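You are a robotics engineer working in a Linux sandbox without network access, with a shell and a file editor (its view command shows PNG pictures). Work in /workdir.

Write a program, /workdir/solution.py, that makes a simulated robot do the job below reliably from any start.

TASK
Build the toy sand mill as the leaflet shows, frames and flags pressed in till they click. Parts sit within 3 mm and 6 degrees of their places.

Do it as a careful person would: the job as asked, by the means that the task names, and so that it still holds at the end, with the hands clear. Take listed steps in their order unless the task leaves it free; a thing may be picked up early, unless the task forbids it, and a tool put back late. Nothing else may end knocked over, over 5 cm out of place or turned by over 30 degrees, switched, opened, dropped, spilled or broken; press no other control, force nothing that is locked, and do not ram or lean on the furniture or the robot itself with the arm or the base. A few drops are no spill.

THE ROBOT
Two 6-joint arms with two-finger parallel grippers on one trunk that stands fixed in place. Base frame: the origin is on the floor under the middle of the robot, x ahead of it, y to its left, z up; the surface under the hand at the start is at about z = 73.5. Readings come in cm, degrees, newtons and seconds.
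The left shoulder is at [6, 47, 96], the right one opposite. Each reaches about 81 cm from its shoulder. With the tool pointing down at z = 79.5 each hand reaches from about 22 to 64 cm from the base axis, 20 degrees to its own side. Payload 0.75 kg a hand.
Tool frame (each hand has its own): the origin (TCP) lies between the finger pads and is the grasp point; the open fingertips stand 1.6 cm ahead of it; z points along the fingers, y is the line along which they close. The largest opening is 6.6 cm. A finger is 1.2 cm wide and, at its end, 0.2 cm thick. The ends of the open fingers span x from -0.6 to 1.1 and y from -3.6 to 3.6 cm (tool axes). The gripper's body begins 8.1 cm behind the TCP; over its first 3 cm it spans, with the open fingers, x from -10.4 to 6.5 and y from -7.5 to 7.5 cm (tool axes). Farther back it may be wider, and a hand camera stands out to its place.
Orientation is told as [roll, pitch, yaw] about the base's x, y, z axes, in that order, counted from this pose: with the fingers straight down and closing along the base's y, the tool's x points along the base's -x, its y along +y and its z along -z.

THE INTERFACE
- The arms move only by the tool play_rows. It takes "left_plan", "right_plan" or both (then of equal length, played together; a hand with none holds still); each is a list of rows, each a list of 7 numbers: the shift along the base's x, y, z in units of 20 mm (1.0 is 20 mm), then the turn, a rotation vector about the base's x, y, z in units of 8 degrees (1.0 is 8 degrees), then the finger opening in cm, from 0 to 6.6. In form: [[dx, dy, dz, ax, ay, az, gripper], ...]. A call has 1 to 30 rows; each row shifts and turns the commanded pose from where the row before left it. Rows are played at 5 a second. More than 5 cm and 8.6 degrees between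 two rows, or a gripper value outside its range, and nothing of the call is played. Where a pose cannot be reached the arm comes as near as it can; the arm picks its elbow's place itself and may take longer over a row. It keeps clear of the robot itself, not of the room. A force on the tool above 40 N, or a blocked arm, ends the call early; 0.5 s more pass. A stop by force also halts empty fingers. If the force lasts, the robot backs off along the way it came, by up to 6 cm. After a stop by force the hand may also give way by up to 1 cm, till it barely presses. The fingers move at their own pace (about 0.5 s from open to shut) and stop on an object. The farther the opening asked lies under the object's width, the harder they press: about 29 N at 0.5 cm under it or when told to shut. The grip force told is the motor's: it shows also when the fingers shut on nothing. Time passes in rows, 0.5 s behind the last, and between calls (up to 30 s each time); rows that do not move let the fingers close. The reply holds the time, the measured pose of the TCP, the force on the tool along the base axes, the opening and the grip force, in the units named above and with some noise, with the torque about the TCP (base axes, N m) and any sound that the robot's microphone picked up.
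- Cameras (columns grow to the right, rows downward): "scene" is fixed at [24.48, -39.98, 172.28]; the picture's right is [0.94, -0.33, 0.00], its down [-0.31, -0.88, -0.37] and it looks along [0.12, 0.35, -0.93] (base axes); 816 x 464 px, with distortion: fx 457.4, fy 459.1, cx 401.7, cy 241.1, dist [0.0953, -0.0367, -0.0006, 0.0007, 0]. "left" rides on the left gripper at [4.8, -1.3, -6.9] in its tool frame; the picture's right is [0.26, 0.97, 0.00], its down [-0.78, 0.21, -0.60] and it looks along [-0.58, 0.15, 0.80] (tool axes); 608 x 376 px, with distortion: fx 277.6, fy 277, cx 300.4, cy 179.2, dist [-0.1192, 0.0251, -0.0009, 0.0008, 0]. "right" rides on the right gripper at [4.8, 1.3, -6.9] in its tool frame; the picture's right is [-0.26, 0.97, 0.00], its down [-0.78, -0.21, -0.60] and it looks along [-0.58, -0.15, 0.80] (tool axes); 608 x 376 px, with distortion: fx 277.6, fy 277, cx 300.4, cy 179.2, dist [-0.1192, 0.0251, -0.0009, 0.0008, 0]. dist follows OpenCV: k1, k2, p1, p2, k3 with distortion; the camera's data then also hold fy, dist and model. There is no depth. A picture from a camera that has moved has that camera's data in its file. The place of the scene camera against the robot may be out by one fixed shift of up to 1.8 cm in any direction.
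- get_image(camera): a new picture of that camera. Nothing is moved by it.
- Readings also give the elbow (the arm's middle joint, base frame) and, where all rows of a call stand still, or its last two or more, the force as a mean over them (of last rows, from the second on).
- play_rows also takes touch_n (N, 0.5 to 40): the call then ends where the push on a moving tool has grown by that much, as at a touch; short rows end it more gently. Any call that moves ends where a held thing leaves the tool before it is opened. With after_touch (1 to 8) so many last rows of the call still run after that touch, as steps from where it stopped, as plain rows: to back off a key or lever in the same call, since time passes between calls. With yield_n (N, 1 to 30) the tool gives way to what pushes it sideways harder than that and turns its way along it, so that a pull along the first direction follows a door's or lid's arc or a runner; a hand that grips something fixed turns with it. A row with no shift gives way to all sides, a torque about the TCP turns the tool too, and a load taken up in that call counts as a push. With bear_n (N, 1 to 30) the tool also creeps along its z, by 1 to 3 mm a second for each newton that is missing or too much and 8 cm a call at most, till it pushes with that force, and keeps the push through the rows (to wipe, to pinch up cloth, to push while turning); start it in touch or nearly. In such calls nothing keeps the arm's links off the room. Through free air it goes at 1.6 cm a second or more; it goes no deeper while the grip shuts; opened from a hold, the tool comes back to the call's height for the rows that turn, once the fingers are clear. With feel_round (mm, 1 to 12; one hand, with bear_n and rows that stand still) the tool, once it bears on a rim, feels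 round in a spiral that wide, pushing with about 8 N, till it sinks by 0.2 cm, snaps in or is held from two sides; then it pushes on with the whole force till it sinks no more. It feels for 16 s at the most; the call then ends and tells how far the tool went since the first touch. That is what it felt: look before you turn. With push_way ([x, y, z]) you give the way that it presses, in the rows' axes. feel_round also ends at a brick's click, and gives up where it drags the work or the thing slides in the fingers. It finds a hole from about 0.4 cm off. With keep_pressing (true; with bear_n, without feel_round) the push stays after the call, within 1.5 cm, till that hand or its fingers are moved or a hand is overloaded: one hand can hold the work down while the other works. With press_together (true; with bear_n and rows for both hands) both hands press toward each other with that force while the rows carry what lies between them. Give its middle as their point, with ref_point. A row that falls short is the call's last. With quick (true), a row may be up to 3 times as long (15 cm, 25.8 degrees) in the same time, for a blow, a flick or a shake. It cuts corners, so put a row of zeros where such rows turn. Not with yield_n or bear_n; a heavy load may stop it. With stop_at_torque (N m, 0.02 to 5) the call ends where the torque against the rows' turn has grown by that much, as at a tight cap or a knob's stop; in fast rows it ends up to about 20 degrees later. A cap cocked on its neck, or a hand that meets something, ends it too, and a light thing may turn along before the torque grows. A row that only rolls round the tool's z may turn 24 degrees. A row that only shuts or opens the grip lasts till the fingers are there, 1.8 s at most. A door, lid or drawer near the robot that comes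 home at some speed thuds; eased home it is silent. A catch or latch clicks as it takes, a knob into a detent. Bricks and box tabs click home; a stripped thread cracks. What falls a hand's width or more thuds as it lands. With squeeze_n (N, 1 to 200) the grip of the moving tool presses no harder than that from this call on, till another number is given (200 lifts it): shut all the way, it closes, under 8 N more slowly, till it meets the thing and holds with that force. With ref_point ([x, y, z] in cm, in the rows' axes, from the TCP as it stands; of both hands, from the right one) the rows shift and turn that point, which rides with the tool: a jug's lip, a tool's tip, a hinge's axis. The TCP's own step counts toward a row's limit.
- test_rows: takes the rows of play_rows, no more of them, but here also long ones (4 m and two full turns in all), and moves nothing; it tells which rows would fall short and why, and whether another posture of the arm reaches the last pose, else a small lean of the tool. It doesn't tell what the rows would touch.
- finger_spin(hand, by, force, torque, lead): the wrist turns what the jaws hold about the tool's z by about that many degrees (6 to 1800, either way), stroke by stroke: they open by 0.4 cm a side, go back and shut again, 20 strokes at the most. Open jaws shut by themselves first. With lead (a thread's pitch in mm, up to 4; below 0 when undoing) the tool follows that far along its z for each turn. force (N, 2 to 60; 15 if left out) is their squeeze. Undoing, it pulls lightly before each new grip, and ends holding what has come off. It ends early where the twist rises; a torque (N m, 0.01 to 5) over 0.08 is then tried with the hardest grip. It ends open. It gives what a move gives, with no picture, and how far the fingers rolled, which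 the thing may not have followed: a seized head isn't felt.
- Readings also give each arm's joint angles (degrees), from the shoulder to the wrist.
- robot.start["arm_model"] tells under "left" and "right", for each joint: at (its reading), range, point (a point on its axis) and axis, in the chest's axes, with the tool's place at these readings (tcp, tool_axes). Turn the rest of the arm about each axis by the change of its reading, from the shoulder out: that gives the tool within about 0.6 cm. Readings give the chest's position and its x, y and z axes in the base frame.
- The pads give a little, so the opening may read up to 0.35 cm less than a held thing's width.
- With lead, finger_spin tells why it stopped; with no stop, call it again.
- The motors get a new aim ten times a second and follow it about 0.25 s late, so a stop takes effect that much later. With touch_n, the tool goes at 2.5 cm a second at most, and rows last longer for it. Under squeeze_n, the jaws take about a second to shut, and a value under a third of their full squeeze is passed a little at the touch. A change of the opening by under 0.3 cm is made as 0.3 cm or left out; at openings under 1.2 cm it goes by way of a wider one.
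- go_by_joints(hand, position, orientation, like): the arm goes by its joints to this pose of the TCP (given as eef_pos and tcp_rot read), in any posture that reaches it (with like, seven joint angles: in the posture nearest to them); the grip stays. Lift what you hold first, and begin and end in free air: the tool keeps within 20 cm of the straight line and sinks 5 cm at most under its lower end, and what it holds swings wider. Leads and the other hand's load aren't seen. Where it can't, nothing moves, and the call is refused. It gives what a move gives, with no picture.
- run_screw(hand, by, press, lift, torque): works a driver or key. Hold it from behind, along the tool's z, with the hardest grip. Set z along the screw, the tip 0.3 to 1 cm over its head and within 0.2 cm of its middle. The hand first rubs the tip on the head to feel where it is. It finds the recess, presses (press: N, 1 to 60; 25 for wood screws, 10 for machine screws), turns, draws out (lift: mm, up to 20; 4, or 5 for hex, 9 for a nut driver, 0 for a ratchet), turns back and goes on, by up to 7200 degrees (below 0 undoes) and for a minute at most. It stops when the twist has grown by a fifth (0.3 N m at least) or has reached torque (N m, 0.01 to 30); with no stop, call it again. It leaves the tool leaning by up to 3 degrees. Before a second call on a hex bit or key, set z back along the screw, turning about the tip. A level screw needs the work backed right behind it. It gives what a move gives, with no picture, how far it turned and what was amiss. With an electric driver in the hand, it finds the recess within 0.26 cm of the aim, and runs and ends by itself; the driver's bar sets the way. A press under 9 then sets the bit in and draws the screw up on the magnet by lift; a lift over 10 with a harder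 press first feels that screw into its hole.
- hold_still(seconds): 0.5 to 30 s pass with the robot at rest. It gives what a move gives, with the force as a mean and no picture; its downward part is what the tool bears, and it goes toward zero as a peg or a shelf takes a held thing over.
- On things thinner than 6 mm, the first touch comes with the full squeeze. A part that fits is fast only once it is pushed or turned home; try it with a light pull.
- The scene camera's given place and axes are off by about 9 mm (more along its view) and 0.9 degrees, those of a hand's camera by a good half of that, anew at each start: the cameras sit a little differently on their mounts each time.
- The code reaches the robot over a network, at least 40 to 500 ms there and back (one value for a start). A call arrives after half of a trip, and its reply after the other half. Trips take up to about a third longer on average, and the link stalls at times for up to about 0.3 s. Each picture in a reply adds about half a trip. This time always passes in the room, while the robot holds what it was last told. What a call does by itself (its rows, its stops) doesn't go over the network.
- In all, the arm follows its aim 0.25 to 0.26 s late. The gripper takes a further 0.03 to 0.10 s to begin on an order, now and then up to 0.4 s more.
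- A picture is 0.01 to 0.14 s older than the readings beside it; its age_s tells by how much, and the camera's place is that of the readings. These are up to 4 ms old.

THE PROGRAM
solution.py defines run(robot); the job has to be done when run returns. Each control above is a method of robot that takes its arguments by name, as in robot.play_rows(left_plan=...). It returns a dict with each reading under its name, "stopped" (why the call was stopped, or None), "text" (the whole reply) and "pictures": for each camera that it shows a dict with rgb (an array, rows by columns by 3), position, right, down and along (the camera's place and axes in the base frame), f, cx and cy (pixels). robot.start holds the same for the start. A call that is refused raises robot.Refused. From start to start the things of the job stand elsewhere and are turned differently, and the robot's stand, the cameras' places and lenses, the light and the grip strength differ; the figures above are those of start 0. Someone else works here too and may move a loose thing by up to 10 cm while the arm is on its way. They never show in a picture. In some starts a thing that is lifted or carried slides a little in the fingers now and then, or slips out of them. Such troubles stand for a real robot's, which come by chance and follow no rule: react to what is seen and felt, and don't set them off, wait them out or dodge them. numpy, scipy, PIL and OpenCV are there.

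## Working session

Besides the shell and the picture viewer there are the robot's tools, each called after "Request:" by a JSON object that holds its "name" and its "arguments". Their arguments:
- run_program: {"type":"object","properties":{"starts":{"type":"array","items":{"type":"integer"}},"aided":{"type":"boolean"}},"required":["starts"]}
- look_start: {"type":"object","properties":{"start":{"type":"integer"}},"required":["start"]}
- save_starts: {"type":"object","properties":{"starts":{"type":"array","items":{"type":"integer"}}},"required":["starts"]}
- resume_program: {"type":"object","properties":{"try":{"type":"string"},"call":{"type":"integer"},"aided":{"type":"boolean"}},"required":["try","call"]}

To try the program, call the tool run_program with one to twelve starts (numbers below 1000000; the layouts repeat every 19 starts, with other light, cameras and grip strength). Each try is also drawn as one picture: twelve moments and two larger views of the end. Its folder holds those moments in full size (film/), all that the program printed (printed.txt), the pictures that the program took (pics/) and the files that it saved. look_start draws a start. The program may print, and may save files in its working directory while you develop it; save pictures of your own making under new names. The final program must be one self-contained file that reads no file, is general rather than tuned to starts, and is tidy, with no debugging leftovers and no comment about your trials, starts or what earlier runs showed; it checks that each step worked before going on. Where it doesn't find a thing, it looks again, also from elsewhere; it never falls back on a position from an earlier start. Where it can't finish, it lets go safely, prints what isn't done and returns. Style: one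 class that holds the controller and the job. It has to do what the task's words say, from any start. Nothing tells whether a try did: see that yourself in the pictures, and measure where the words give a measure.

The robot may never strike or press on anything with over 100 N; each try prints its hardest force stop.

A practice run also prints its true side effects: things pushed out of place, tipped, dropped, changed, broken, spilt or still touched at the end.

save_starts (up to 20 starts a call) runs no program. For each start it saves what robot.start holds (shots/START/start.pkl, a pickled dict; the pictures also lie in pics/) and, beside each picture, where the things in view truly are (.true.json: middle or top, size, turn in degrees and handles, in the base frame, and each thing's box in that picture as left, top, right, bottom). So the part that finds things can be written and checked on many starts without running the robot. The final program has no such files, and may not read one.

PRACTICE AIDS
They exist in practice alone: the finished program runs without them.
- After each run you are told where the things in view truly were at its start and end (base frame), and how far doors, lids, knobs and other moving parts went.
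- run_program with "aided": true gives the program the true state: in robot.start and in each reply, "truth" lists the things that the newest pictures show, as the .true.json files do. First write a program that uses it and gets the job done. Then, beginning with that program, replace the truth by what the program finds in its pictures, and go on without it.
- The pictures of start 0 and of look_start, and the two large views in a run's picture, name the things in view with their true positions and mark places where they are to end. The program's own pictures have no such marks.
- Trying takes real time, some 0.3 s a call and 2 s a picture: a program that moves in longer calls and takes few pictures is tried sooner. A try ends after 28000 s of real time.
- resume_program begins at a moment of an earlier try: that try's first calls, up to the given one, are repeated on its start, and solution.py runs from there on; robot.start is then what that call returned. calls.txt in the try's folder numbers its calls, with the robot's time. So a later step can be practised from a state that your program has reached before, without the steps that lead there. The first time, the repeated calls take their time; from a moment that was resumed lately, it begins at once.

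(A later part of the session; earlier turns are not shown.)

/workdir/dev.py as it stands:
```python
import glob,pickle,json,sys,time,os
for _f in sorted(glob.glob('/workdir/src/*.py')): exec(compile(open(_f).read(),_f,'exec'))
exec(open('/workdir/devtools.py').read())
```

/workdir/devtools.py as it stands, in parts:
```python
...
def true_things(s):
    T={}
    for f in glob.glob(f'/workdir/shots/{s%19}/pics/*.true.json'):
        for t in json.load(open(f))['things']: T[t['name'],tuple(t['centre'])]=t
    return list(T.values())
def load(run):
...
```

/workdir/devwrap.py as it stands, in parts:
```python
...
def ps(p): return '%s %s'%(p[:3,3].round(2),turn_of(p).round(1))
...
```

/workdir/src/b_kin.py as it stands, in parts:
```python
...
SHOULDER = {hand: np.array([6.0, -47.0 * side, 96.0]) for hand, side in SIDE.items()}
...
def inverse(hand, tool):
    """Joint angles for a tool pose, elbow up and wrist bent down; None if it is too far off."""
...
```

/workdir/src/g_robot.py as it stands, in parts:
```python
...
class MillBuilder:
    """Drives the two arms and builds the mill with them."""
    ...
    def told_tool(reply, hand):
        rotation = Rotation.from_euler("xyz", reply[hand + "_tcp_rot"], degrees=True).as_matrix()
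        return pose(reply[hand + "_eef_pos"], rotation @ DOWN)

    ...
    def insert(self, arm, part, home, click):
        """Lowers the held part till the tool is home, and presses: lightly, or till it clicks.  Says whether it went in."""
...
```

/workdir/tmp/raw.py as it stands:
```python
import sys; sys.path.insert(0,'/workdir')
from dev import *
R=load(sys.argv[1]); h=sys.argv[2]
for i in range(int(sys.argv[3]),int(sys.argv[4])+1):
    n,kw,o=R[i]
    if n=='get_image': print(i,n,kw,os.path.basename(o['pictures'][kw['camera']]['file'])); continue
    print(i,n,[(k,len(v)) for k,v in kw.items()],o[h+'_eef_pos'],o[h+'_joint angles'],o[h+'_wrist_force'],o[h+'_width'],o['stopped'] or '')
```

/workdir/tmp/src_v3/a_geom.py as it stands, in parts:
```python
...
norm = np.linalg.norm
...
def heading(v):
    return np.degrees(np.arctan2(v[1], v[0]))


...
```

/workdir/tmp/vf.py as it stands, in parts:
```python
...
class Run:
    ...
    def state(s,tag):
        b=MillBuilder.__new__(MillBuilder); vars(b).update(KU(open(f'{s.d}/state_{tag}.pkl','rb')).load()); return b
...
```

```bash
cd /workdir && python - <<'E'
import pickle
s=pickle.load(open('shots/1/start.pkl','rb'))
print(s['arm_model']['right']['range'], s['arm_model']['left']['range'])
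E
sed -n 803,960p runs/018_start8/log.txt | cut -c1-170
```

```text
[[-175.0, 175.0], [-104.0, 70.0], [0.0, 0.0], [2.0, 178.0], [-175.0, 175.0], [-105.0, 126.0], [-175.0, 175.0]] [[-175.0, 175.0], [-104.0, 70.0], [0.0, 0.0], [2.0, 178.0], [-175.0, 175.0], [-105.0, 126.0], [-175.0, 175.0]]
STEP 11 funnel [785 t1162 cpu145]
 plan [785 t1162 cpu146] funnel [ 39.81 -34.89  76.49] right [ 39.9 -34.7  79.3] yaw45 tilt1 roll-1 w 5.8 direct
  travel [786 t1167 cpu146] r [ 35.8 -34.8  86.3] yaw15 tilt-0 roll0 q [ 23.   5. 123.  -1.  52.   8.] err 0.5 0.5
  fit#99 funnel  s0.89 n105 [-0.36  0.04  0.27 -0.16  1.32  0.44] | views [0.89]
  fit#100 funnel  s0.89 n105 [-0.35  0.04  0.27 -0.17  1.31  1.3 ] | views [0.89]
  travel [788 t1169 cpu147] r [ 40.  -33.7  84.9] yaw45 tilt0 roll-0 q [ 22.  14. 114.  -0.  52. -23.] err 0.5 0.6
  fit#101 funnel  s0.86 n238 [ 0.08  0.02  0.04  0.08 -0.27  0.12] | views [0.9  0.84]
    nudge [ 0.06 -0.16 -0.3   0.92 -0.5   0.05]
    nudge [-0.01 -0.24 -0.27  0.79 -0.35  0.06]
    nudge [-0.02 -0.28 -0.27  0.65 -0.33  0.15]
    nudge [-0.03 -0.28 -0.26  0.64 -0.33  0.05]
    nudge [ 0.16 -0.23 -0.18  0.67 -0.32  0.08]
    nudge [-0.06 -0.29 -0.25  0.57 -0.02  0.1 ]
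    nudge [-0.1  -0.32 -0.32  0.46  0.14  0.12]
    nudge [-0.08 -0.31 -0.3   0.46  0.14  0.12]
  fit#102 funnel held s0.74 n87 [ 0.06  0.17 -0.15 -0.51  1.85 -0.62] | views [0.74]
  travel [802 t1189 cpu147] r [ 36.5  -4.8 101.6] yaw107 tilt2 roll-1 q [ 54.  35.  46.   1.  97. -53.] err 0.5 0.2
  travel [803 t1195 cpu148] l [45.7  9.9 99. ] yaw-120 tilt40 roll0 q [ 29.  38.  56.  40.  87. -93.] err 0.4 0.2
  fit#103 funnel held s0.90 n177 [ 0.01 -0.   -0.01  0.1   0.12  0.96] | base s0.90 [ 0.1  -0.12  0.05 -0.09  0.   -0.07] | views [0.84 0.82]
    nudge [-0.04 -0.1  -0.15  2.72 -1.56 -0.1 ]
    nudge [-0.12 -0.33 -0.23  2.17 -1.37 -0.1 ]
    nudge [-0.12 -0.34 -0.25  2.07 -1.39 -0.1 ]
  fit#104 funnel held s0.87 n148 [-0.01 -0.    0.01  0.07 -0.15  0.53] | base s0.87 [ 0.04 -0.04  0.01 -0.17 -0.13  0.04] | views [0.81 0.8 ]
    nudge [-0.38 -0.19 -0.28  0.77  0.33 -0.01]
    nudge [-0.16 -0.34 -0.4   0.36 -0.17 -0.13]
    nudge [-0.16 -0.28 -0.47  0.36 -0.17 -0.13]
  fit#105 funnel held s0.85 n159 [-0.01  0.    0.   -0.11 -0.04  0.56] | base s0.88 [-0.02 -0.01 -0.04  0.05  0.04 -0.13] | views [0.78 0.84]
    nudge [-0.4  -0.48 -0.36 -0.66  0.73 -0.04]
     at [0.16 0.11 1.36]
     at [0.14 0.18 2.45]
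     at [0.16 0.32 1.43]
     at [0.11 0.12 2.1 ]
     at [0.14 0.22 0.83]
     at [0.18 0.32 1.93]
  insert [822 t1213 cpu150] False 5
    nudge [-0.09 -0.15 -0.76  6.79 -4.88 -0.11]
  fit#106 funnel held s0.98 n163 [ 0.   -0.01 -0.    0.22  0.01 -0.02] | base s0.80 [-0.05  0.07  0.05 -0.05  0.17  0.32] | views [0.81 0.79]
    nudge [-0.17 -0.34 -0.83  4.62 -3.18 -0.2 ]
    nudge [-0.18 -0.4  -0.43  4.5  -3.11 -0.18]
    nudge [-0.15 -0.31 -0.38  4.38 -3.04 -0.16]
  fit#107 funnel held s0.90 n145 [ 0.   -0.   -0.    0.03  0.03  0.57] | base s0.83 [ 0.03 -0.02  0.   -0.03  0.   -0.1 ] | views [0.8  0.79]
    nudge [-0.32 -0.28 -1.67  1.49 -0.41 -0.06]
    nudge [-0.12 -0.35 -0.29  2.14 -1.39 -0.16]
    nudge [-0.1  -0.32 -0.34  2.14 -1.39 -0.16]
  fit#108 funnel held s0.85 n150 [-0.01  0.01  0.   -0.16 -0.1   0.84] | base s0.87 [-0.03 -0.01 -0.04  0.08  0.02 -0.25] | views [0.78 0.85]
    nudge [-0.15 -0.2  -0.12  1.18 -0.61  0.2 ]
     at [0.03 0.39 2.59]
     at [0.   0.39 1.43]
     at [0.08 0.53 3.19]
     at [0.08 0.15 0.7 ]
     at [0.17 0.26 2.45]
  insert [842 t1234 cpu152] False 5
    nudge [-0.14 -0.11 -0.74  8.1  -5.89 -0.12]
  fit#109 funnel held s0.97 n153 [ 0.01  0.   -0.01  0.06  0.08 -0.43] | base s0.84 [ 0.04  0.07  0.05 -0.08 -0.03  0.25] | views [0.81 0.77]
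    nudge [-0.14 -0.41 -1.29  5.05 -3.92 -0.19]
    nudge [-0.28 -0.32 -0.98  5.39 -3.64  0.04]
    nudge [-0.26 -0.34 -0.65  5.53 -3.81  0.05]
  fit#110 funnel held s0.91 n147 [-0.   -0.01  0.    0.12 -0.02  0.13] | base s0.85 [-0.04  0.   -0.03  0.12  0.11  0.  ] | views [0.8 0.8]
    nudge [-0.22 -0.36 -1.87  2.73 -1.83  0.22]
    nudge [-0.22 -0.35 -0.38  4.16 -3.01 -0.19]
    nudge [-0.22 -0.46 -0.43  4.35 -3.26  0.06]
  fit#111 funnel held s0.89 n163 [-0.01  0.    0.01 -0.1  -0.15  0.13] | base s0.83 [ 0.03  0.16  0.08  0.18  0.14 -0.1 ] | views [0.79 0.8 ]
  !! [857 t1248 cpu155] ['right hand out of reach, approached as far as the arm can: row 1 (row 1: the arm is stretched; short by 0.8 cm and 0.0 degrees)']
 placed [858 t1249 cpu155] funnel [2.55 4.9 ] [0.65 0.02 4.52] [  76.  -161.9   -0. ] TRUE [ 0.58  0.84 21.1 ] y-158 t6 basin [40.2, -3.8, 74.3] 136.0
MISHAP [858 t1249 cpu155] the right arm stopped short: out of reach
  travel [859 t1255 cpu155] r [ 40.  -35.1  83.8] yaw5 tilt2 roll-1 q [ 20.  14. 117.  -2.  47.  16.] err 0.2 0.5
    nudge [-0.02 -0.04 -0.01  0.13 -0.12  0.22]
    nudge [ 0.04 -0.1  -0.03  0.06 -0.21  0.32]
     at [0.1  0.02 1.4 ]
     at [ 0.12 -0.04  1.41]
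     at [0.08 0.02 1.4 ]
     at [-0.15 -0.08  0.73]
     at [-0.03 -0.11  0.41]
     at [-0.08 -0.07 -0.02]
     at [-0.04 -0.06 -0.03]
   push [868 t1264 cpu155] [-0. -0. -2.] [ 0.03  0.02 -0.01 -0.01 -0.1  -0.1 ] [2.2, 1.2, 7.1] w 5.54
     at [-0.04 -0.05 -0.01]
   push [869 t1266 cpu155] [0. 0. 0.] [-0.   -0.01  0.02  0.11  0.    0.11] [0.3, -0.9, -0.3] w 5.54
  insert [869 t1266 cpu155] True 5
 placed [871 t1270 cpu155] funnel [0.06 0.31] [ 40.31 -33.78  75.9 ] [ -0.1  -0.4 -45. ] TRUE [ 0.58  0.84 21.1 ] y-158 t6 basin [40.2, -3.8, 74.3] 136.0
 plan [871 t1270 cpu157] funnel [ 40.3  -33.77  77.35] right [ 40.4 -33.6  80.2] yaw60 tilt10 roll-0 w 5.8 direct
  travel [872 t1273 cpu157] r [ 36.4 -34.7  87.2] yaw30 tilt-0 roll0 q [ 22.   5. 122.   0.  53.  -8.] err 0.2 0.5
  fit#112 funnel  s0.89 n106 [-0.11  0.   -0.07  0.12  0.07  0.58] | views [0.89]
  fit#113 funnel  s0.87 n103 [-0.12 -0.01 -0.07  0.04  0.13 -0.08] | views [0.87]
  travel [874 t1275 cpu157] r [ 39.6 -34.1  84.9] yaw60 tilt10 roll-0 q [ 17.  10. 122.  11.  41. -50.] err 0.1 0.2
  fit#114 funnel  s0.87 n243 [ 0.02  0.   -0.05 -0.02 -0.04  0.04] | views [0.89 0.86]
    nudge [ 0.12 -0.07  0.05  0.39 -0.75 -0.13]
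    nudge [-0.07 -0.03 -0.07  0.46 -0.31 -0.03]
    nudge [ 0.2   0.    0.06  0.37 -0.25 -0.11]
    nudge [-0.01  0.06 -0.05  0.29 -0.19  0.2 ]
  fit#115 funnel held s0.76 n87 [ 0.05 -0.02 -0.1  -0.3  -0.28 -2.1 ] | views [0.76]
  travel [884 t1291 cpu158] r [ 36.9  -5.  101.4] yaw88 tilt10 roll1 q [ 51.  29.  58.   6.  86. -36.] err 0.2 0.3
  travel [885 t1296 cpu158] l [28.2  5.8 99.2] yaw-45 tilt40 roll0 q [ 68.   2. 111. -28.  33.  42.] err 0.5 0.1
  fit#116 funnel held s0.93 n191 [-0.01 -0.01  0.01  0.06 -0.08 -0.64] | base s0.73 [ 0.01 -0.35 -0.13 -0.69 -0.39  0.09] | views [0.88 0.72]
    nudge [ 0.11  0.25  0.07  2.44 -1.56 -0.26]
    nudge [ 0.1  -0.    0.    1.38 -1.2  -0.31]
    nudge [-0.03  0.12  0.01  1.28 -0.59  0.01]
  fit#117 funnel held s0.95 n175 [-0.    0.   -0.   -0.1  -0.04  0.02] | base s0.83 [ 0.03  0.05  0.02  0.15  0.02 -0.08] | views [0.84 0.78]
    nudge [ 0.07 -0.13  0.05 -0.25  0.2  -0.12]
  fit#118 funnel held s0.90 n165 [ 0.    0.01 -0.   -0.16  0.05 -0.79] | base s0.74 [-0.01 -0.02  0.01 -0.13 -0.02 -0.08] | views [0.83 0.73]
    nudge [-0.05 -0.02  0.09 -1.2   0.91  0.07]
     at [ 0.02 -0.08  1.31]
     at [-0.04 -0.07  1.33]
     at [-0.06  0.03  0.93]
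     at [-0.03 -0.04  0.29]
     at [-0.   -0.03  0.03]
     at [ 0.01 -0.04  0.01]
   push [902 t1312 cpu160] [-0. -0. -2.] [ 0.01 -0.01  0.01  0.01  0.    0.1 ] [5.2, 5.6, 9.4] w 5.67
     at [-0.06 -0.21  0.04]
   push [903 t1313 cpu160] [0. 0. 0.] [-0.05 -0.14  0.03 -0.28  0.15  0.02] [-3.9, -5.3, -2.7] w 5.67
  insert [903 t1313 cpu160] True 5
  fit#119 funnel  s0.89 n159 [ 0.07 -0.12 -0.01 -1.06 -0.69  0.84] | base s0.80 [ 0.01 -0.06 -0.   -0.12 -0.02  0.  ] | views [0.86 0.77]
 placed [907 t1318 cpu161] funnel [0.09 0.84] [-0.08  0.02 17.85] [   0.5   -0.6 -149.3] TRUE [-0.14  0.   19.3 ] y124 t0 basin [40.2, -3.8, 74.3] 136.0
STEP 12 sieve [907 t1318 cpu161]
 plan [907 t1318 cpu162] sieve [ 54.32 -43.83  74.51] right [ 53.8 -43.3  76. ] yaw135 tilt-30 roll0 w 1.2 direct
  travel [908 t1324 cpu162] r [ 54.2 -48.8  86.1] yaw105 tilt-0 roll0 q [  -2.   31.   83.   -0.   66. -107.] err 0.2 0.4
  fit#120 sieve  s0.84 n77 [ 0.01 -0.17  0.24 -1.13 -0.62 -0.79] | views [0.84]
  fit#121 sieve  s0.84 n77 [ 0.01 -0.17  0.24 -1.19 -0.35  0.22] | views [0.84]
  travel [910 t1326 cpu162] r [ 52.8 -42.4  80.8] yaw135 tilt-32 roll-0 q [ 17.  30. 106. -47.  39. -82.] err 0.2 0.3
  fit#122 sieve  s0.93 n200 [-0.02  0.1   0.06  0.73  0.6   0.24] | views [0.84 1.  ]
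    nudge [-0.06  0.07 -0.01  0.59  0.12 -0.25]
    nudge [ 0.04 -0.07  0.   -0.15 -0.15  0.3 ]
    nudge [-0.03 -0.   -0.03 -0.05 -0.39  0.35]
    nudge [ 0.06 -0.06 -0.01 -0.15 -0.7  -0.04]
  fit#123 sieve held s1.00 n74 [ 0.11 -0.18  0.04 -0.16 -0.24  0.35] | views [1.]
  travel [921 t1346 cpu163] r [ 37.2  -6.1 102.9] yaw-59 tilt-30 roll-1 q [42. 27. 63. 30. 86. 99.] err 0.1 0.2
  travel [922 t1347 cpu163] l [ 33.2   5.3 101.5] yaw-60 tilt40 roll0 q [ 56.   5. 102.   4.  33.  -7.] err 0.6 0.7
  fit#124 sieve held s0.78 n124 [-0.01 -0.01 -0.01  0.9   0.16 -0.33] | base s0.89 [-0.17  0.    0.03  0.16  0.3   0.54] | views [0.89 0.72]
    nudge [-0.02  0.28  0.26  2.34 -1.47 -0.35]
    nudge [-0.    0.02  0.03  0.87 -0.68 -0.21]
    nudge [ 0.14 -0.    0.09  0.51 -0.64 -0.4 ]
  fit#125 sieve held s0.79 n108 [-0.   -0.01  0.01  0.58 -0.24 -0.98] | base s1.00 [-0.02  0.06  0.03  0.22  0.1   0.  ] | views [0.92 0.71]
    nudge [-0.02  0.06  0.12 -0.33  0.52  0.17]
  fit#126 sieve held s0.75 n117 [-0.    0.   -0.    0.76  0.01 -0.84] | base s0.90 [-0.06  0.02 -0.01  0.13  0.1  -0.29] | views [0.87 0.75]
    nudge [-0.01  0.06  0.07 -0.76  0.62  0.41]
     at [ 0.01 -0.15  0.97]
     at [ 0.06 -0.03  1.04]
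     at [ 0.01 -0.04  0.57]
     at [0.13 0.   0.42]
     at [ 0.05 -0.07  0.01]
     at [ 0.07 -0.05 -0.01]
   push [939 t1363 cpu165] [-0. -0. -2.] [ 0.02  0.01 -0.01  0.19  0.08 -0.1 ] [6.0, 4.6, 10.8] w 1.06
     at [ 0.09 -0.13  0.02]
   push [940 t1364 cpu165] [0. 0. 0.] [ 0.02 -0.06  0.03 -0.28 -0.11  0.1 ] [-3.0, -2.5, -2.3] w 1.06
  insert [940 t1364 cpu165] True 5
  fit#127 sieve  s0.73 n99 [ 0.08 -0.01  0.01 -0.07  0.65 -0.05] | base s0.76 [ 0.   -0.01 -0.02 -0.06 -0.02  0.  ] | views [0.88 0.71]
 placed [944 t1368 cpu166] sieve [0.08 0.72] [-0.12  0.03 21.84] [ 0.2  0.7 29.6] TRUE [-0.14  0.   22.5 ] y29 t0 basin [40.2, -3.8, 74.3] 136.0
  travel [945 t1372 cpu166] l [ 32.  38. 103.] yaw-18 tilt-0 roll0 q [ 19. -15. 113.   0.  82.   1.] err 0.4 0.1
  travel [946 t1375 cpu166] r [ 32. -38. 103.] yaw18 tilt-0 roll0 q [ 19. -15. 112.  -0.  83.   1.] err 0.1 0.3
END [946 t1375 cpu166]
```

```bash
cd /workdir && awk 'NR>=348 && NR<=545' runs/018_start8/log.txt | grep -E "travel .* r \[|!!|MISHAP|plan|placed" | cut -c1-200;  python tmp/raw.py 018_start8 right 384 394 | cut -c1-150
```

```text
 plan [345 t478 cpu77] white deck [45.49 27.63 74.84] left [45.5 27.6 76.2] yaw11 tilt16 roll1 w 5.2 direct
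  travel [361 t507 cpu79] r [ 35.4 -14.1  96. ] yaw75 tilt40 roll0 q [ 38.   2. 117.  42.  35. -66.] err 0.1 0.4
 placed [381 t526 cpu81] white deck [0.09 0.64] [-0.02 -0.05 16.67] [  -0.3   -0.1 -179.6] TRUE [-0.14  0.   17.2 ] y1 t0 basin [40.2, -3.7, 74.3] 136.0
 plan [381 t526 cpu82] flag [ 40.19 -41.91  73.92] right [ 39.1 -40.9  74.8] yaw170 tilt-47 roll-11 w 0.6 direct
  travel [382 t530 cpu82] r [ 41.3 -44.7  86.2] yaw140 tilt-10 roll0 q [   8.    8.  122.  -11.   45. -124.] err 0.2 0.5
  travel [384 t534 cpu82] r [ 38.3 -40.   78.7] yaw170 tilt-47 roll0 q [  29.   20.  151. -133.   40.   -9.] err 0.2 0.7
MISHAP [393 t544 cpu83] the flag is in the way of the fingers
  travel [394 t550 cpu83] r [ 29.3 -40.3  97.6] yaw9 tilt-0 roll0 q [ 16. -20. 126.   0.  73.   7.] err 0.2 0.2
  travel [396 t553 cpu83] r [ 35.3 -51.5  97.6] yaw79 tilt-0 roll0 q [ -9.  -9. 117.  -0.  73. -87.] err 0.1 0.2
 plan [397 t553 cpu97] flag [ 40.21 -41.94  74.03] right [ 38.2 -40.6  74.7] yaw169 tilt-45 roll-1 w 0.6 direct
  travel [398 t570 cpu97] r [ 41.3 -44.8  86.3] yaw139 tilt-10 roll0 q [   8.    7.  122.  -10.   45. -124.] err 0.2 0.5
  travel [400 t573 cpu98] r [ 37.3 -39.9  79.1] yaw169 tilt-43 roll0 q [  29.   17.  152. -129.   34.  -14.] err 0.3 0.6
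 placed [413 t586 cpu98] flag [ 45.61 139.05] [3.61 0.03 4.34] [ -89.8 -100.1   45.5] TRUE [-26.18  -4.99   0.9 ] y-62 t95 [-26.69  26.92   2.7 ] y122 t92 basin [40.2, -3.7, 74.3] 136.0
MISHAP [413 t586 cpu98] the flag sits in the fingers so that it cannot be put in
  travel [414 t588 cpu98] r [ 37.2 -41.4  78.2] yaw170 tilt-40 roll1 q [  24.   17.  152. -134.   32.  -14.] err 0.3 0.6
 placed [429 t606 cpu98] flag [0.34 2.  ] [ 43.43 -41.36  74.1 ] [ 67.6 -77.3 -79.4] TRUE [-26.18  -4.99   0.9 ] y-62 t95 [-26.69  26.92   2.7 ] y122 t92 basin [40.2, -3.7, 74.3] 136.0
 plan [429 t606 cpu99] flag [ 39.95 -41.67  73.95] right [ 40.3 -41.1  75. ] yaw-11 tilt57 roll19 w 0.6 direct
  travel [430 t612 cpu100] r [ 34.1 -42.   87.3] yaw19 tilt-0 roll0 q [ 10.  -2. 131.  -0.  51.  -9.] err 0.1 0.3
  travel [433 t622 cpu100] r [ 39.6 -41.   78.4] yaw-10 tilt57 roll22 q [  16.   32.  156. -169.   68. -152.] err 0.3 0.5
  travel [447 t656 cpu101] r [34.2 -2.  97.5] yaw-147 tilt-36 roll0 q [  65.   17.   92.  -27.   43. -133.] err 0.2 0.4
  !! [493 t700 cpu106] ['heard: snap, pop']
  !! [495 t702 cpu106] ['heard: snap']
 placed [499 t706 cpu106] flag [0.05 0.3 ] [ 4.17  0.02 17.78] [ 0.1  0.  -0. ] TRUE [-26.11  -5.06   0.9 ] y-62 t95 [ 5.16 -0.02 21.2 ] y-1 t0 basin [40.2, -3.8, 74.3] 136.0
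 plan [499 t706 cpu122] flag [ 61.45 -18.89  74.01] right [ 60.1 -19.6  75.5] yaw-167 tilt-17 roll14 w 0.6 via [ 27.01 -11.65  74.14] [92.  0.  0.]
  travel [500 t729 cpu122] r [ 58.2 -23.8  87.4] yaw73 tilt-0 roll0 q [ 24.  52.  43.   0.  86. -50.] err 0.3 0.7
  travel [502 t734 cpu123] r [ 60.  -19.6  80.7] yaw-169 tilt-17 roll0 q [  29.   50.   61.   -7.   53. -159.] err 0.2 0.4
  travel [514 t752 cpu123] r [ 27.1 -15.7  78.3] yaw90 tilt-18 roll-9 q [ 64.  31. 104. -18.  59. -13.] err 0.3 0.3
  !! [523 t763 cpu123] ['heard: thud']
 placed [524 t766 cpu123] flag [0.48 0.6 ] [ 27.09 -11.35  74.53] [92.6 -0.2 -0.2] TRUE [-25.4   -4.79   3.7 ] y-33 t94 [ 5.16 -0.02 21.2 ] y-1 t0 basin [40.2, -3.8, 74.3] 136.0
 plan [524 t766 cpu124] flag [ 28.07 -14.7   74.38] right [ 27.1 -14.7  75.1] yaw-90 tilt-48 roll-0 w 0.6 direct
  travel [525 t772 cpu124] r [ 28.  -11.7  86.6] yaw-60 tilt-10 roll0 q [ 54.  18. 104.  11.  55. 108.] err 0.4 0.4
MISHAP [526 t772 cpu124] the flag is not where it was
  travel [527 t777 cpu125] r [ 19.6 -21.8  97.6] yaw56 tilt-0 roll0 q [ 62. -11. 118.  -1.  73.   6.] err 0.5 0.6
  travel [529 t780 cpu125] r [ 31.9 -25.1  97.6] yaw126 tilt-0 roll0 q [ 41.  -1. 107.   0.  74. -85.] err 0.6 0.4
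384 play_rows [('right_plan', 10)] [37.22, -39.03, 78.03] [29.9, 20.0, 0.0, 151.5, -134.5, 37.4, -3.4] [0.4, -0.5, 3.5] 3.56 
385 get_image {'camera': 'right'} 425_right.png
386 play_rows [('right_plan', 5)] [39.07, -39.51, 76.22] [27.5, 25.9, 0.0, 147.4, -136.4, 38.8, -2.1] [-4.6, -3.0, 8.9] 1.73 
387 play_rows [('right_plan', 2)] [39.09, -39.46, 76.22] [27.6, 26.2, 0.0, 147.6, -137.4, 39.7, -1.0] [1.9, -1.2, 5.2] 1.73 
388 play_rows [('right_plan', 2)] [39.07, -39.47, 76.21] [27.6, 26.2, 0.0, 147.7, -137.4, 39.7, -1.0] [1.8, -1.5, 4.9] 1.75 
389 play_rows [('right_plan', 2)] [39.09, -39.41, 76.23] [27.6, 26.4, 0.0, 147.9, -138.5, 40.5, 0.1] [2.1, -0.6, 5.6] 1.73 
390 play_rows [('right_plan', 3)] [38.19, -39.5, 75.33] [28.2, 28.1, 0.0, 148.7, -139.4, 41.5, 1.3] [3.0, 1.1, 4.1] 1.76 
391 play_rows [('right_plan', 3)] [38.49, -39.41, 74.69] [28.2, 30.1, 0.0, 147.8, -140.0, 42.5, 2.1] [-2.5, -0.8, 6.4] 1.76 
392 play_rows [('right_plan', 3)] [38.64, -39.41, 74.54] [28.3, 31.1, 0.0, 147.7, -140.9, 44.3, 4.0] [-10.4, -0.6, 21.3] 1.71 
393 play_rows [('right_plan', 6)] [38.46, -39.52, 76.96] [28.4, 24.2, 0.0, 149.3, -136.7, 40.1, -1.5] [2.1, 1.4, -9.1] 1.76 
394 play_rows [('right_plan', 24)] [30.16, -40.22, 97.62] [16.5, -19.7, 0.0, 126.5, -1.1, 70.6, 12.6] [1.7, 0.7, -4.9] 6.61 
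```

```bash
cd /workdir && grep -h "^BASIN" runs/01[4-8]_start*/log.txt | cut -c1-200; python - <<'E'
import sys; sys.path.insert(0,'/workdir')
from dev import *
R=load('018_start1')
d=[]
for n,kw,o in R[1:600]:
    if n=='play_rows':
        j=np.delete(o['right_joint angles'],2); d.append(inverse('right',MillBuilder.told_tool(o,'right'))-j)
d=np.array(d); print(d.mean(0),d.std(0),np.abs(d).max(0))
E
cat dev.py | head -40; cat tmp/vf.py; cat tmp/f15.py
```

```text
BASIN [26 t36 cpu62] [array([-1.37, -0.31, -0.18,  3.22,  1.04, -2.08]), array([ 0.37,  0.11, -0.32, -0.48, -0.62,  5.05])]
BASIN [26 t38 cpu57] [array([-0.52,  0.35, -0.82,  0.77, -0.27, -2.67]), array([ 0.36,  0.4 , -0.76, -0.55, -1.53,  2.23])]
BASIN [26 t37 cpu61] [array([-0.54, -0.06, -0.11, -0.1 ,  1.08,  0.57]), array([ 0.53,  0.1 , -0.22, -0.22, -1.52,  1.32])]
BASIN [26 t33 cpu60] [array([ 0.53,  0.57, -1.03, -3.43,  0.1 , -0.69]), array([ 1.71,  0.88, -1.34, -3.17, -2.  , -3.03])]
BASIN [26 t34 cpu57] [array([ 0.33,  0.55, -1.18, -1.5 ,  0.29,  1.01]), array([-0.82, -0.09, -0.07,  2.3 , -0.86, -3.32])]
BASIN [26 t35 cpu60] [array([-0.11,  0.28, -0.62, -0.9 ,  2.7 , -0.48]), array([-1.06, -0.32,  0.11,  3.46,  0.28,  3.46])]
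BASIN [28 t33 cpu49] [array([ 0.54,  0.52, -0.77, -0.51, -2.07,  3.43]), array([ 0.53,  0.21, -0.38, -2.36, -0.59, -0.68])]
BASIN [28 t47 cpu54] [array([-2.33, -0.23, -0.39,  5.21,  3.23, -0.49]), array([ 1.82,  0.94, -1.44, -4.21,  0.74,  0.14])]
BASIN [28 t38 cpu47] [array([ 1.1 ,  0.34, -0.52, -3.18,  1.67, -2.64]), array([ 0.61,  0.43, -0.63, -1.5 ,  1.73, -0.58])]
BASIN [28 t40 cpu51] [array([ 0.47, -0.08, -0.01, -0.93, -1.21, -2.97]), array([-0.45,  0.66, -1.3 ,  0.54,  1.43,  0.74])]
BASIN [28 t35 cpu50] [array([ 0.99,  0.28, -0.68, -1.8 ,  0.3 ,  0.64]), array([ 2.  ,  0.54, -0.76, -5.93,  1.1 ,  0.76])]
BASIN [28 t35 cpu49] [array([ 1.39,  0.05, -0.1 , -3.22,  0.5 ,  2.82]), array([-0.78, -0.1 , -0.25,  1.2 ,  2.78, -5.78])]
[ 0.   -0.    0.01  0.01 -0.02  0.03] [0.04 0.05 0.07 0.13 0.07 0.14] [0.1  0.16 0.3  0.69 0.21 0.81]
import glob,pickle,json,sys,time,os
for _f in sorted(glob.glob('/workdir/src/*.py')): exec(compile(open(_f).read(),_f,'exec'))
exec(open('/workdir/devtools.py').read())
import sys; sys.path.insert(0,'/workdir')
from dev import *
exec(open('/workdir/devwrap.py').read())
class Run:
    def __init__(s,run):
        s.d=glob.glob(f'/workdir/runs/{run}')[0]; s.R=load(s.d); s.G=[r for r in s.R if r[0]=='get_image']; s.off=[]; s.f=open(s.d+'/fits.pkl','rb')
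        try:
            while True: o=s.f.tell(); KU(s.f).load(); s.off.append(o)
        except Exception: pass
    def view(s,l):
        v=make_view(pic(s.G[l.pic]),l.arm.white,l.first)
        for h,w in l.widths.items(): block_fingers(v,l.first@inv(l.arm.mount) if h==l.arm.hand else l.tools[h],w)
        vars(v).update(vars(l)); return v
    def fit(s,k):
        s.f.seek(s.off[k]); n,L,parts,a=KU(s.f).load(); return [s.view(l) for l in L],parts,a
    def state(s,tag):
        b=MillBuilder.__new__(MillBuilder); vars(b).update(KU(open(f'{s.d}/state_{tag}.pkl','rb')).load()); return b
if __name__=='__main__':
    ims=[]; size=int(os.environ.get('S',400)); cols=int(os.environ.get('C',4))
    for a in sys.argv[1:]:
        if '_' in a: r=Run(a); continue
        V,P,A=r.fit(int(a.strip('br')))
        if 'b' not in a: fit(V,P,*A); print(a,P[-1].kind.name,'%.2f'%P[-1].score,ps(place_of(P[-1],V[-1])))
        for v in V: ims.append(draw(v,P,size,None if os.environ.get('ALL') else [P[-1]],a+v.arm.hand[0],int(os.environ.get('PAD',15)),raw='r' in a))
    sheet(ims,min(cols,len(ims)))
import sys; sys.path.insert(0,'/workdir/tmp')
from vf import *
r=Run('014_start15'); b=r.state('plan659')
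part=[t for t in b.things if t.kind.name=='flag' and t.seat is None][0]
print(middle_of(part), part.pose.round(2))
place=place_of(part)
tree=b.obstacles(part,[thing(part.kind,place)])
for n,g in enumerate(part.kind.grips):
    tool=place@g.tool
    if tool[2,2]<-0.3 and abs(tool[2,1])<0.75:
        q=inverse('right',tool)
        if q is None: continue
        t=b.above_floor(tool,1.8); q=inverse('right',t)
        print(n,ts(tool),None if q is None else (q.round(),round(b.room(arm_balls('right',q,1.8),tree),2),round(strain(q),1)), posture('right',t) is not None, posture('right',moved(t,2.5*Z)) is not None)
for s in range(19):
    for t in true_things(s):
        if t['name']=='green flag':
            c=np.array(t['centre']); d=min(norm((c-x)[:2]) for x in SHOULDER.values())
            if d>50: print(s,t['centre'],t['yaw'],t['tilt'],'r %.1f'%d, t.get('size'))
```

```bash
cd /workdir && cat devtools.py | head -70; python - <<'E'
import sys; sys.path.insert(0,'/workdir')
from dev import *
for s in range(19):
    T=true_things(s)
    out=[]
    for t in T:
        if t['name']=='green flag':
            c=np.array(t['centre']); h=min(SHOULDER,key=lambda h:norm((c-SHOULDER[h])[:2])); d=c-SHOULDER[h]
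            out.append('%s y%4.0f t%3d r%.0f hd%4.0f'%(t['centre'],t['yaw'],t['tilt'],norm(d[:2]),heading(d)))
    print(s,' | '.join(out))
E
```

```text
import glob,pickle,json,sys,time,os
np.set_printoptions(suppress=True,precision=2,linewidth=200)
NS=SimpleNamespace
NAMES={'blue mill basin':'basin','pink catch cup':'cup','large yellow wheel':'yellow wheel','small purple wheel':'purple wheel','green mill deck':'green deck','white mill deck':'white deck','red mill funnel':'funnel','yellow mill sieve':'sieve','tall red frame':'red frame','short orange frame':'orange frame','green flag':'flag','frame board':'frame board','wheel board':'wheel board'}
def draw(view,parts,size=380,focus=None,label='',pad=12,block=False,raw=False):
    E=visible_edges(view,parts,2.0)
    P=[pixels_of(view,apply(place_of(e.part,view),e.points)) for e in E]
    F=np.vstack([p for p,e in zip(P,E) if focus is None or any(e.part is f for f in focus)]+[np.zeros((0,2))])
    if not len(F): F=np.array([[0,0],view.size])
    c=(F.min(0)+F.max(0))/2; h=(F.max(0)-F.min(0)).max()/2+pad; s=-size/2/h
    im=(np.clip(view.image[...,::-1]*.85,0,1)**.8*255).astype(np.uint8)
    if block: im[...,0]=np.minimum(im[...,0]+90*view.blocked,255)
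    im=cv2.warpAffine(im,np.array([[s,0,size/2-c[0]*s],[0,s,size/2-c[1]*s]]),(size,size),flags=cv2.INTER_CUBIC)
    for p,e in zip(P,[] if raw else E):
        for q,o in zip((p-c)*s+size/2,e.outline):
            cv2.circle(im,(int(q[0]*8),int(q[1]*8)),4,(255,255,0) if o else ((255,255,255) if e.part.kind.colour!='white' else (0,0,255)),-1,cv2.LINE_AA,3)
    cv2.putText(im,label,(4,14),0,0.45,(0,0,0),3); cv2.putText(im,label,(4,14),0,0.45,(0,255,255),1)
    return im
def sheet(ims,cols,name='/workdir/tmp/m.png'):
    ims=list(ims)
    while len(ims)%cols: ims.append(ims[0]*0)
    cv2.imwrite(name,np.vstack([np.hstack(ims[i:i+cols]) for i in range(0,len(ims),cols)]))
def true_things(s):
    T={}
    for f in glob.glob(f'/workdir/shots/{s%19}/pics/*.true.json'):
        for t in json.load(open(f))['things']: T[t['name'],tuple(t['centre'])]=t
    return list(T.values())
def load(run):
    "recorded calls of a run, with the pictures' file names put in"
    d=run if '/' in run else glob.glob(f'/workdir/runs/{run}')[0]; R=[]; f=open(d+'/rec.pkl','rb')
    try:
        while True: R.append(pickle.load(f))
    except Exception: pass
    F=sorted(glob.glob(d+'/pics/*.png'),key=lambda n:int(os.path.basename(n).split('_')[0])); G=[r for r in R if r[0]=='get_image']
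    for r,n in zip(G,F[len(F)-len(G):]):
        assert r[1]['camera'] in n; r[2]['pictures'][r[1]['camera']]['file']=n
    return R
def pic(r):
    p=r[2]['pictures'][r[1]['camera']]; return dict(p,rgb=cv2.imread(p['file'])[...,::-1].copy())
0 [58.4, -36.1, 74.5] y   7 t 93 r54 hd  12 | [42.8, -44.4, 74.4] y  34 t 83 r37 hd   4
1 [64.2, -31.4, 74.8] y-176 t 93 r60 hd  15 | [48.1, -50.0, 73.9] y-139 t 93 r42 hd  -4
2 [55.8, -22.4, 74.3] y  36 t 90 r56 hd  26 | [49.8, -35.4, 74.8] y-172 t 93 r45 hd  15
3 [54.8, -13.4, 74.7] y-178 t 94 r59 hd  35 | [53.2, -29.9, 74.8] y 108 t 93 r50 hd  20
4 [62.8, -35.3, 73.9] y 174 t 93 r58 hd  12 | [55.1, -39.1, 78.9] y -91 t  0 r50 hd   9
5 [52.6, -46.0, 74.6] y   7 t 93 r47 hd   1 | [49.9, -51.1, 74.6] y   3 t 90 r44 hd  -5
6 [61.6, -30.8, 73.9] y -88 t 93 r58 hd  16 | [42.9, -32.2, 74.8] y-108 t 93 r40 hd  22
7 [55.7, -38.8, 73.9] y   5 t 93 r50 hd   9 | [42.7, -43.2, 74.8] y   3 t 93 r37 hd   6
8 [61.9, -18.8, 74.4] y  75 t 94 r63 hd  27 | [41.0, -41.7, 73.9] y-101 t 93 r35 hd   9
9 [57.8, -32.3, 74.5] y 167 t 74 r54 hd  16 | [37.6, -48.4, 74.2] y-112 t 73 r32 hd  -3
10 [54.4, -28.8, 74.4] y 117 t 83 r52 hd  21 | [34.7, -26.9, 74.8] y  37 t 93 r35 hd  35
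11 [57.6, -25.7, 74.8] y  -6 t 93 r56 hd  22 | [46.6, -30.6, 74.8] y   5 t 93 r44 hd  22
12 [55.4, -39.2, 73.9] y 175 t 93 r50 hd   9 | [44.0, -38.3, 74.6] y -11 t 90 r39 hd  13
13 [58.7, -14.4, 74.5] y 114 t 76 r62 hd  32 | [42.6, -28.0, 74.8] y -41 t 93 r41 hd  27
14 [64.7, -22.0, 73.9] y -88 t 93 r64 hd  23 | [41.5, -33.3, 74.8] y -86 t 93 r38 hd  21
15 [62.9, -25.0, 73.9] y  33 t 93 r61 hd  21 | [45.3, -35.2, 74.8] y-112 t 93 r41 hd  17
16 [62.1, -38.9, 73.9] y 176 t 93 r57 hd   8 | [46.4, -31.5, 74.8] y-117 t 93 r43 hd  21
17 [61.8, -22.4, 73.9] y-145 t 93 r61 hd  24 | [55.2, -35.2, 74.3] y -55 t 82 r51 hd  13
18 [56.5, -36.6, 73.9] y-166 t 93 r52 hd  12 | [45.8, -32.4, 74.8] y 172 t 93 r42 hd  20
```

```bash
cd /workdir && cat tmp/mv.py; python tmp/mv.py 018_start1 flag 0 600 | cut -c1-160 | head -40; python tmp/mv.py 018_start1 "wheel board" 0 600 | head; sed -n 444,472p runs/018_start1/log.txt | cut -c1-190
```

```text
# when did things move (truth), other than while held: python tmp/mv.py RUN [name] [from to]
import sys; sys.path.insert(0,'/workdir')
from dev import *
R=load(sys.argv[1]); last={}; name=sys.argv[2] if len(sys.argv)>2 else ''
lo,hi=(int(sys.argv[3]),int(sys.argv[4])) if len(sys.argv)>4 else (0,1e9)
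for i,(n,kw,o) in enumerate(R):
    for t in o.get('truth') or []:
        if name not in t['name']: continue
        L=last.setdefault(t['name'],[]); v=np.r_[t['centre'],t.get('tilt',0)/10]
        if not any(norm(v-x)<0.25 for x in L):
            if lo<=i<=hi: print(i,n,'t%.0f'%o.get('time',0),t['name'],t['centre'],t.get('yaw'),t.get('tilt',0))
            L.append(v); L[:]=L[-(3 if 'frame' in t['name'] or 'flag' in t['name'] else 1):]
0 start t0 green flag [64.2, -31.4, 74.8] -176.0 93
0 start t0 green flag [48.1, -50.0, 73.9] -139.0 93
408 play_rows t544 green flag [48.2, -49.9, 74.3] -137.0 93
409 play_rows t546 green flag [48.4, -50.0, 76.7] -137.0 93
410 get_image t0 green flag [64.2, -31.4, 74.8] -176.0 93
411 play_rows t553 green flag [47.2, -17.5, 96.4] 52.0 61
412 play_rows t556 green flag [44.1, -10.5, 97.5] -45.0 3
416 play_rows t559 green flag [44.2, -9.9, 96.3] -48.0 3
417 play_rows t560 green flag [64.2, -31.4, 74.8] -176.0 93
421 play_rows t563 green flag [44.1, -9.3, 95.8] -48.0 3
422 play_rows t564 green flag [44.2, -8.8, 95.7] -48.0 3
426 play_rows t568 green flag [44.2, -8.8, 95.2] -48.0 2
427 play_rows t568 green flag [64.2, -31.4, 74.8] -176.0 93
428 play_rows t570 green flag [44.3, -8.7, 94.8] -48.0 2
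431 play_rows t573 green flag [44.2, -8.8, 94.7] -47.0 0
509 play_rows t778 green flag [63.8, -31.4, 74.7] 178.0 93
575 play_rows t1003 green flag [66.9, -31.3, 73.9] 8.0 93
0 start t0 wheel board [49.5, -32.0, 76.0] -93.0 0
576 play_rows t1004 wheel board [48.7, -32.0, 76.0] -93.0 0
STEP 10 flag [436 t578 cpu99]
  travel [437 t582 cpu99] l [ 32.6  19.5 102.3] yaw0 tilt-5 roll0 q [44.  7. 88.  4. 88. 44.] err 0.2 0.6
  travel [439 t584 cpu99] l [36.5 11.1 99.2] yaw-60 tilt8 roll0 q [ 49.  18.  80.   1.  75. -11.] err 0.2 0.3
  search flag None
  travel [441 t586 cpu99] l [ 41.3  30.7 102.3] yaw-100 tilt-5 roll0 q [ 27.   7.  88.  -5.  86. -72.] err 0.1 0.3
  search flag None
  travel [443 t589 cpu99] l [ 29.8  36.9 103.1] yaw-10 tilt-10 roll0 q [ 21. -12. 109.   2.  92.  11.] err 0.1 0.3
  search flag None
  travel [445 t591 cpu100] l [ 42.1  24.5 101.3] yaw0 tilt-0 roll0 q [32. 13. 82. -0. 85. 32.] err 0.2 0.3
  search flag None
  travel [447 t594 cpu100] l [ 40.   17.1 101.3] yaw70 tilt-0 roll0 q [ 42.  19.  74.   0.  87. 111.] err 0.2 0.2
  search flag None
  travel [449 t599 cpu100] r [ 32.9 -26.5 101.6] yaw0 tilt-5 roll0 q [ 36.  -1. 100.   3.  85.  35.] err 0.2 0.2
  search flag ('m0.29 d-0.01', array([ 65.65, -31.61,  74.27]), 97)
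  travel [451 t602 cpu100] r [ 35.9 -18.2  98.6] yaw60 tilt8 roll0 q [ 43.   7.  96.   2.  70. -18.] err 0.2 0.6
  search flag ('m0.31 d0.04', array([ 65.69, -31.47,  74.61]), 91)
  travel [453 t604 cpu101] r [ 40.3 -38.5 101.6] yaw100 tilt-5 roll0 q [ 17.  -0.  99.  -5.  82. -83.] err 0.2 0.4
  search flag ('m0.37 d0.06', array([ 66.39, -31.67,  73.88]), 92)
 plan [454 t604 cpu123] flag [ 66.39 -31.67  73.88] right [ 65.3 -33.   75.1] yaw-110 tilt-25 roll-6 w 0.6 via [ 41.67 -55.07  74.14] [-86.8 -35.9  34.7]
  travel [455 t630 cpu124] r [ 61.2 -29.7  86.8] yaw-5 tilt-0 roll0 q [17. 55. 38.  0. 87. 22.] err 0.1 0.4
  fit#87 flag  s0.64 n55 [-0.05  0.01  0.22 -1.33 -1.16 -1.47] | views [0.64]
  fit#88 flag  s0.64 n54 [-0.06  0.01  0.24 -1.46 -0.7  -1.53] | views [0.64]
  travel [457 t634 cpu124] r [ 64.6 -33.7  79.7] yaw-111 tilt-24 roll0 q [  6.  55.  57.  25.  60. 106.] err 0.3 0.3
  fit#89 flag  s0.64 n167 [ 0.09 -0.07  0.02 -0.02 -1.69  0.23] | views [0.64 0.64]
    nudge [ 0.03  0.04 -0.02  0.04  0.19  0.12]
    nudge [-0.09 -0.01 -0.24 -0.08  0.42 -0.13]
    nudge [-0.04 -0.04 -0.31 -0.15  0.25 -0.13]
    nudge [-0.29 -0.04 -0.92 -0.38  0.74  0.13]
MISHAP [463 t641 cpu124] the flag is in the way of the fingers
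```

```bash
cd /workdir && S=500 C=3 PAD=90 python tmp/vf.py 018_start1 87 89 && python - <<'E'
import sys; sys.path.insert(0,'/workdir/tmp')
from vf import *
r=Run('018_start1'); b=r.state('plan454')
for t in b.boards: print(ps(t.pose))
for t in true_things(1):
    if 'board' in t['name'] or 'flag' in t['name']: print(t)
E
```

```text
87 flag 0.64 [ 65.62 -35.02  74.13] [-93.2  -0.4  10.4]
89 flag 0.64 [ 65.71 -35.09  74.15] [-93.4  -1.8   9.3]Traceback (most recent call last):
  File "<stdin>", line 3, in <module>
  File "/workdir/tmp/vf.py", line 17, in state
    b=MillBuilder.__new__(MillBuilder); vars(b).update(KU(open(f'{s.d}/state_{tag}.pkl','rb')).load()); return b
                                                       ~~~~~~~~~~~~~~~~~~~~~~~~~~~~~~~~~~~~~~~~~~~~^^
AttributeError: Can't get attribute 'Refused' on <module '__main__' from '<stdin>'>
```

View /workdir/tmp/m.png

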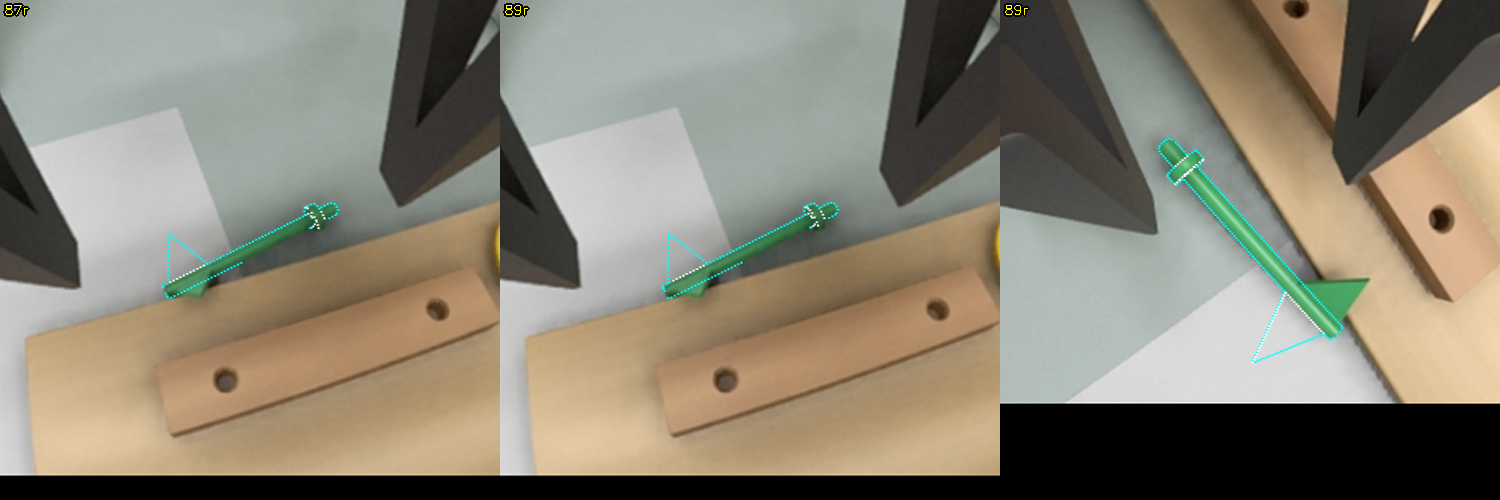

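```bash
cd /workdir && python tmp/raw.py 018_start1 right 457 463 | cut -c1-150;  python tmp/raw.py 018_start1 right 472 478 | cut -c1-150; python tmp/raw.py 018_start1 right 487 493 | cut -c1-150; sed -i 's/^class Run:/class Refused(Exception): pass\nimport __main__; __main__.Refused=Refused\nclass Run:/' tmp/vf.py; python - <<'E'
import sys; sys.path.insert(0,'/workdir/tmp')
from vf import *
r=Run('018_start1'); b=r.state('plan454')
for t in b.boards: print(ps(t.pose))
for t in true_things(1):
    if 'board' in t['name'] or 'flag' in t['name']: print(t)
E
```

```text
457 play_rows [('right_plan', 15)] [64.35, -33.63, 79.73] [5.2, 54.4, 0.0, 57.0, 27.4, 60.5, 106.9] [17.4, 1.8, -3.5] 4.56 
458 get_image {'camera': 'right'} 502_right.png
459 play_rows [('right_plan', 5)] [64.91, -32.82, 77.59] [5.9, 57.7, 0.0, 54.9, 28.3, 58.7, 106.2] [-11.3, -1.6, 3.7] 2.76 
460 play_rows [('right_plan', 3)] [64.96, -32.79, 76.91] [5.9, 58.4, 0.0, 54.9, 28.7, 57.9, 105.5] [-5.9, -1.2, 2.0] 2.76 
461 play_rows [('right_plan', 3)] [64.92, -32.76, 76.28] [5.9, 59.1, 0.0, 54.9, 28.9, 57.5, 105.1] [-11.5, -1.7, 5.5] 2.76 
462 play_rows [('right_plan', 3)] [65.16, -32.77, 76.29] [5.8, 59.4, 0.0, 54.4, 29.3, 57.2, 104.9] [-13.9, -1.6, 11.7] 2.82 
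463 play_rows [('right_plan', 6)] [65.27, -32.85, 78.99] [5.8, 56.6, 0.0, 54.5, 28.2, 59.3, 106.2] [13.3, 1.0, -7.1] 2.76 
472 play_rows [('right_plan', 5)] [64.83, -32.21, 77.55] [7.7, 58.2, 0.0, 52.8, 23.2, 60.0, -68.7] [-14.2, -2.5, 3.2] 2.76 
473 play_rows [('right_plan', 2)] [64.95, -32.24, 77.56] [7.8, 58.5, 0.0, 52.1, 22.4, 60.3, -68.0] [-16.1, -2.1, 2.8] 2.76 
474 play_rows [('right_plan', 2)] [64.97, -32.23, 77.66] [7.8, 58.8, 0.0, 51.1, 22.0, 61.2, -67.4] [-16.7, -1.6, 1.9] 2.76 
475 play_rows [('right_plan', 3)] [64.94, -32.18, 76.7] [7.9, 60.0, 0.0, 50.7, 22.0, 60.9, -67.1] [-15.1, -1.8, 3.4] 2.76 
476 play_rows [('right_plan', 2)] [65.09, -32.16, 76.48] [8.0, 60.5, 0.0, 50.1, 22.0, 60.8, -67.0] [-15.2, -1.9, 6.9] 2.79 
477 play_rows [('right_plan', 3)] [65.26, -32.14, 76.48] [8.0, 60.5, 0.0, 50.1, 22.0, 60.2, -67.0] [-14.2, -2.8, 10.9] 2.79 
478 play_rows [('right_plan', 6)] [65.44, -32.22, 79.28] [8.0, 57.8, 0.0, 49.9, 21.2, 62.5, -66.0] [14.4, 3.9, -4.7] 2.76 
487 play_rows [('right_plan', 4)] [64.75, -32.77, 78.06] [6.9, 57.2, 0.0, 54.0, 23.9, 59.9, 110.1] [-13.8, -0.9, 1.9] 2.76 
488 play_rows [('right_plan', 3)] [64.78, -32.73, 77.16] [7.0, 58.2, 0.0, 53.8, 24.2, 59.2, 110.0] [-14.8, -2.3, 3.1] 2.76 
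489 play_rows [('right_plan', 3)] [64.83, -32.77, 76.49] [7.0, 58.9, 0.0, 53.7, 24.3, 58.5, 109.9] [-13.1, -1.7, 3.7] 2.76 
490 play_rows [('right_plan', 2)] [64.96, -32.71, 76.27] [7.0, 59.3, 0.0, 53.4, 24.6, 58.1, 109.7] [-14.3, -2.5, 6.8] 2.76 
491 play_rows [('right_plan', 2)] [65.01, -32.67, 76.27] [6.9, 59.6, 0.0, 52.9, 24.7, 58.5, 109.3] [-16.0, -1.1, 5.4] 2.76 
492 play_rows [('right_plan', 2)] [64.92, -32.68, 76.0] [6.9, 59.9, 0.0, 52.8, 24.6, 58.6, 109.4] [-9.4, -1.6, 2.3] 0.93 
493 play_rows [('right_plan', 3)] [65.03, -32.59, 76.23] [7.0, 59.7, 0.0, 52.8, 24.8, 58.5, 109.2] [1.7, 0.7, -1.3] 0.0 
[49.79 18.14 73.5 ] [ 0.   0.  -0.5]
[ 49.94 -32.27  73.5 ] [ 0.   0.  -3.3]
{'name': 'green flag', 'centre': [64.2, -31.4, 74.8], 'size': [3.2, 1.3, 8.5], 'yaw': -176.0, 'tilt': 93, 'foot_top_z': [72.9, 76.6]}
{'name': 'green flag', 'centre': [48.1, -50.0, 73.9], 'size': [3.2, 1.3, 8.5], 'yaw': -139.0, 'tilt': 93, 'foot_top_z': [72.9, 74.9]}
{'name': 'wheel board', 'centre': [49.5, -32.0, 76.0], 'size': [23.0, 28.0, 5.1], 'yaw': -93.0, 'tilt': 0, 'foot_top_z': [73.5, 78.6], 'box': [-23, -28, 117, 151]}
{'name': 'frame board', 'centre': [49.0, 18.5, 74.5], 'size': [23.0, 28.0, 2.1], 'yaw': -90.0, 'tilt': 0, 'foot_top_z': [73.5, 75.6], 'box': [269, 42, 483, 234]}
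```

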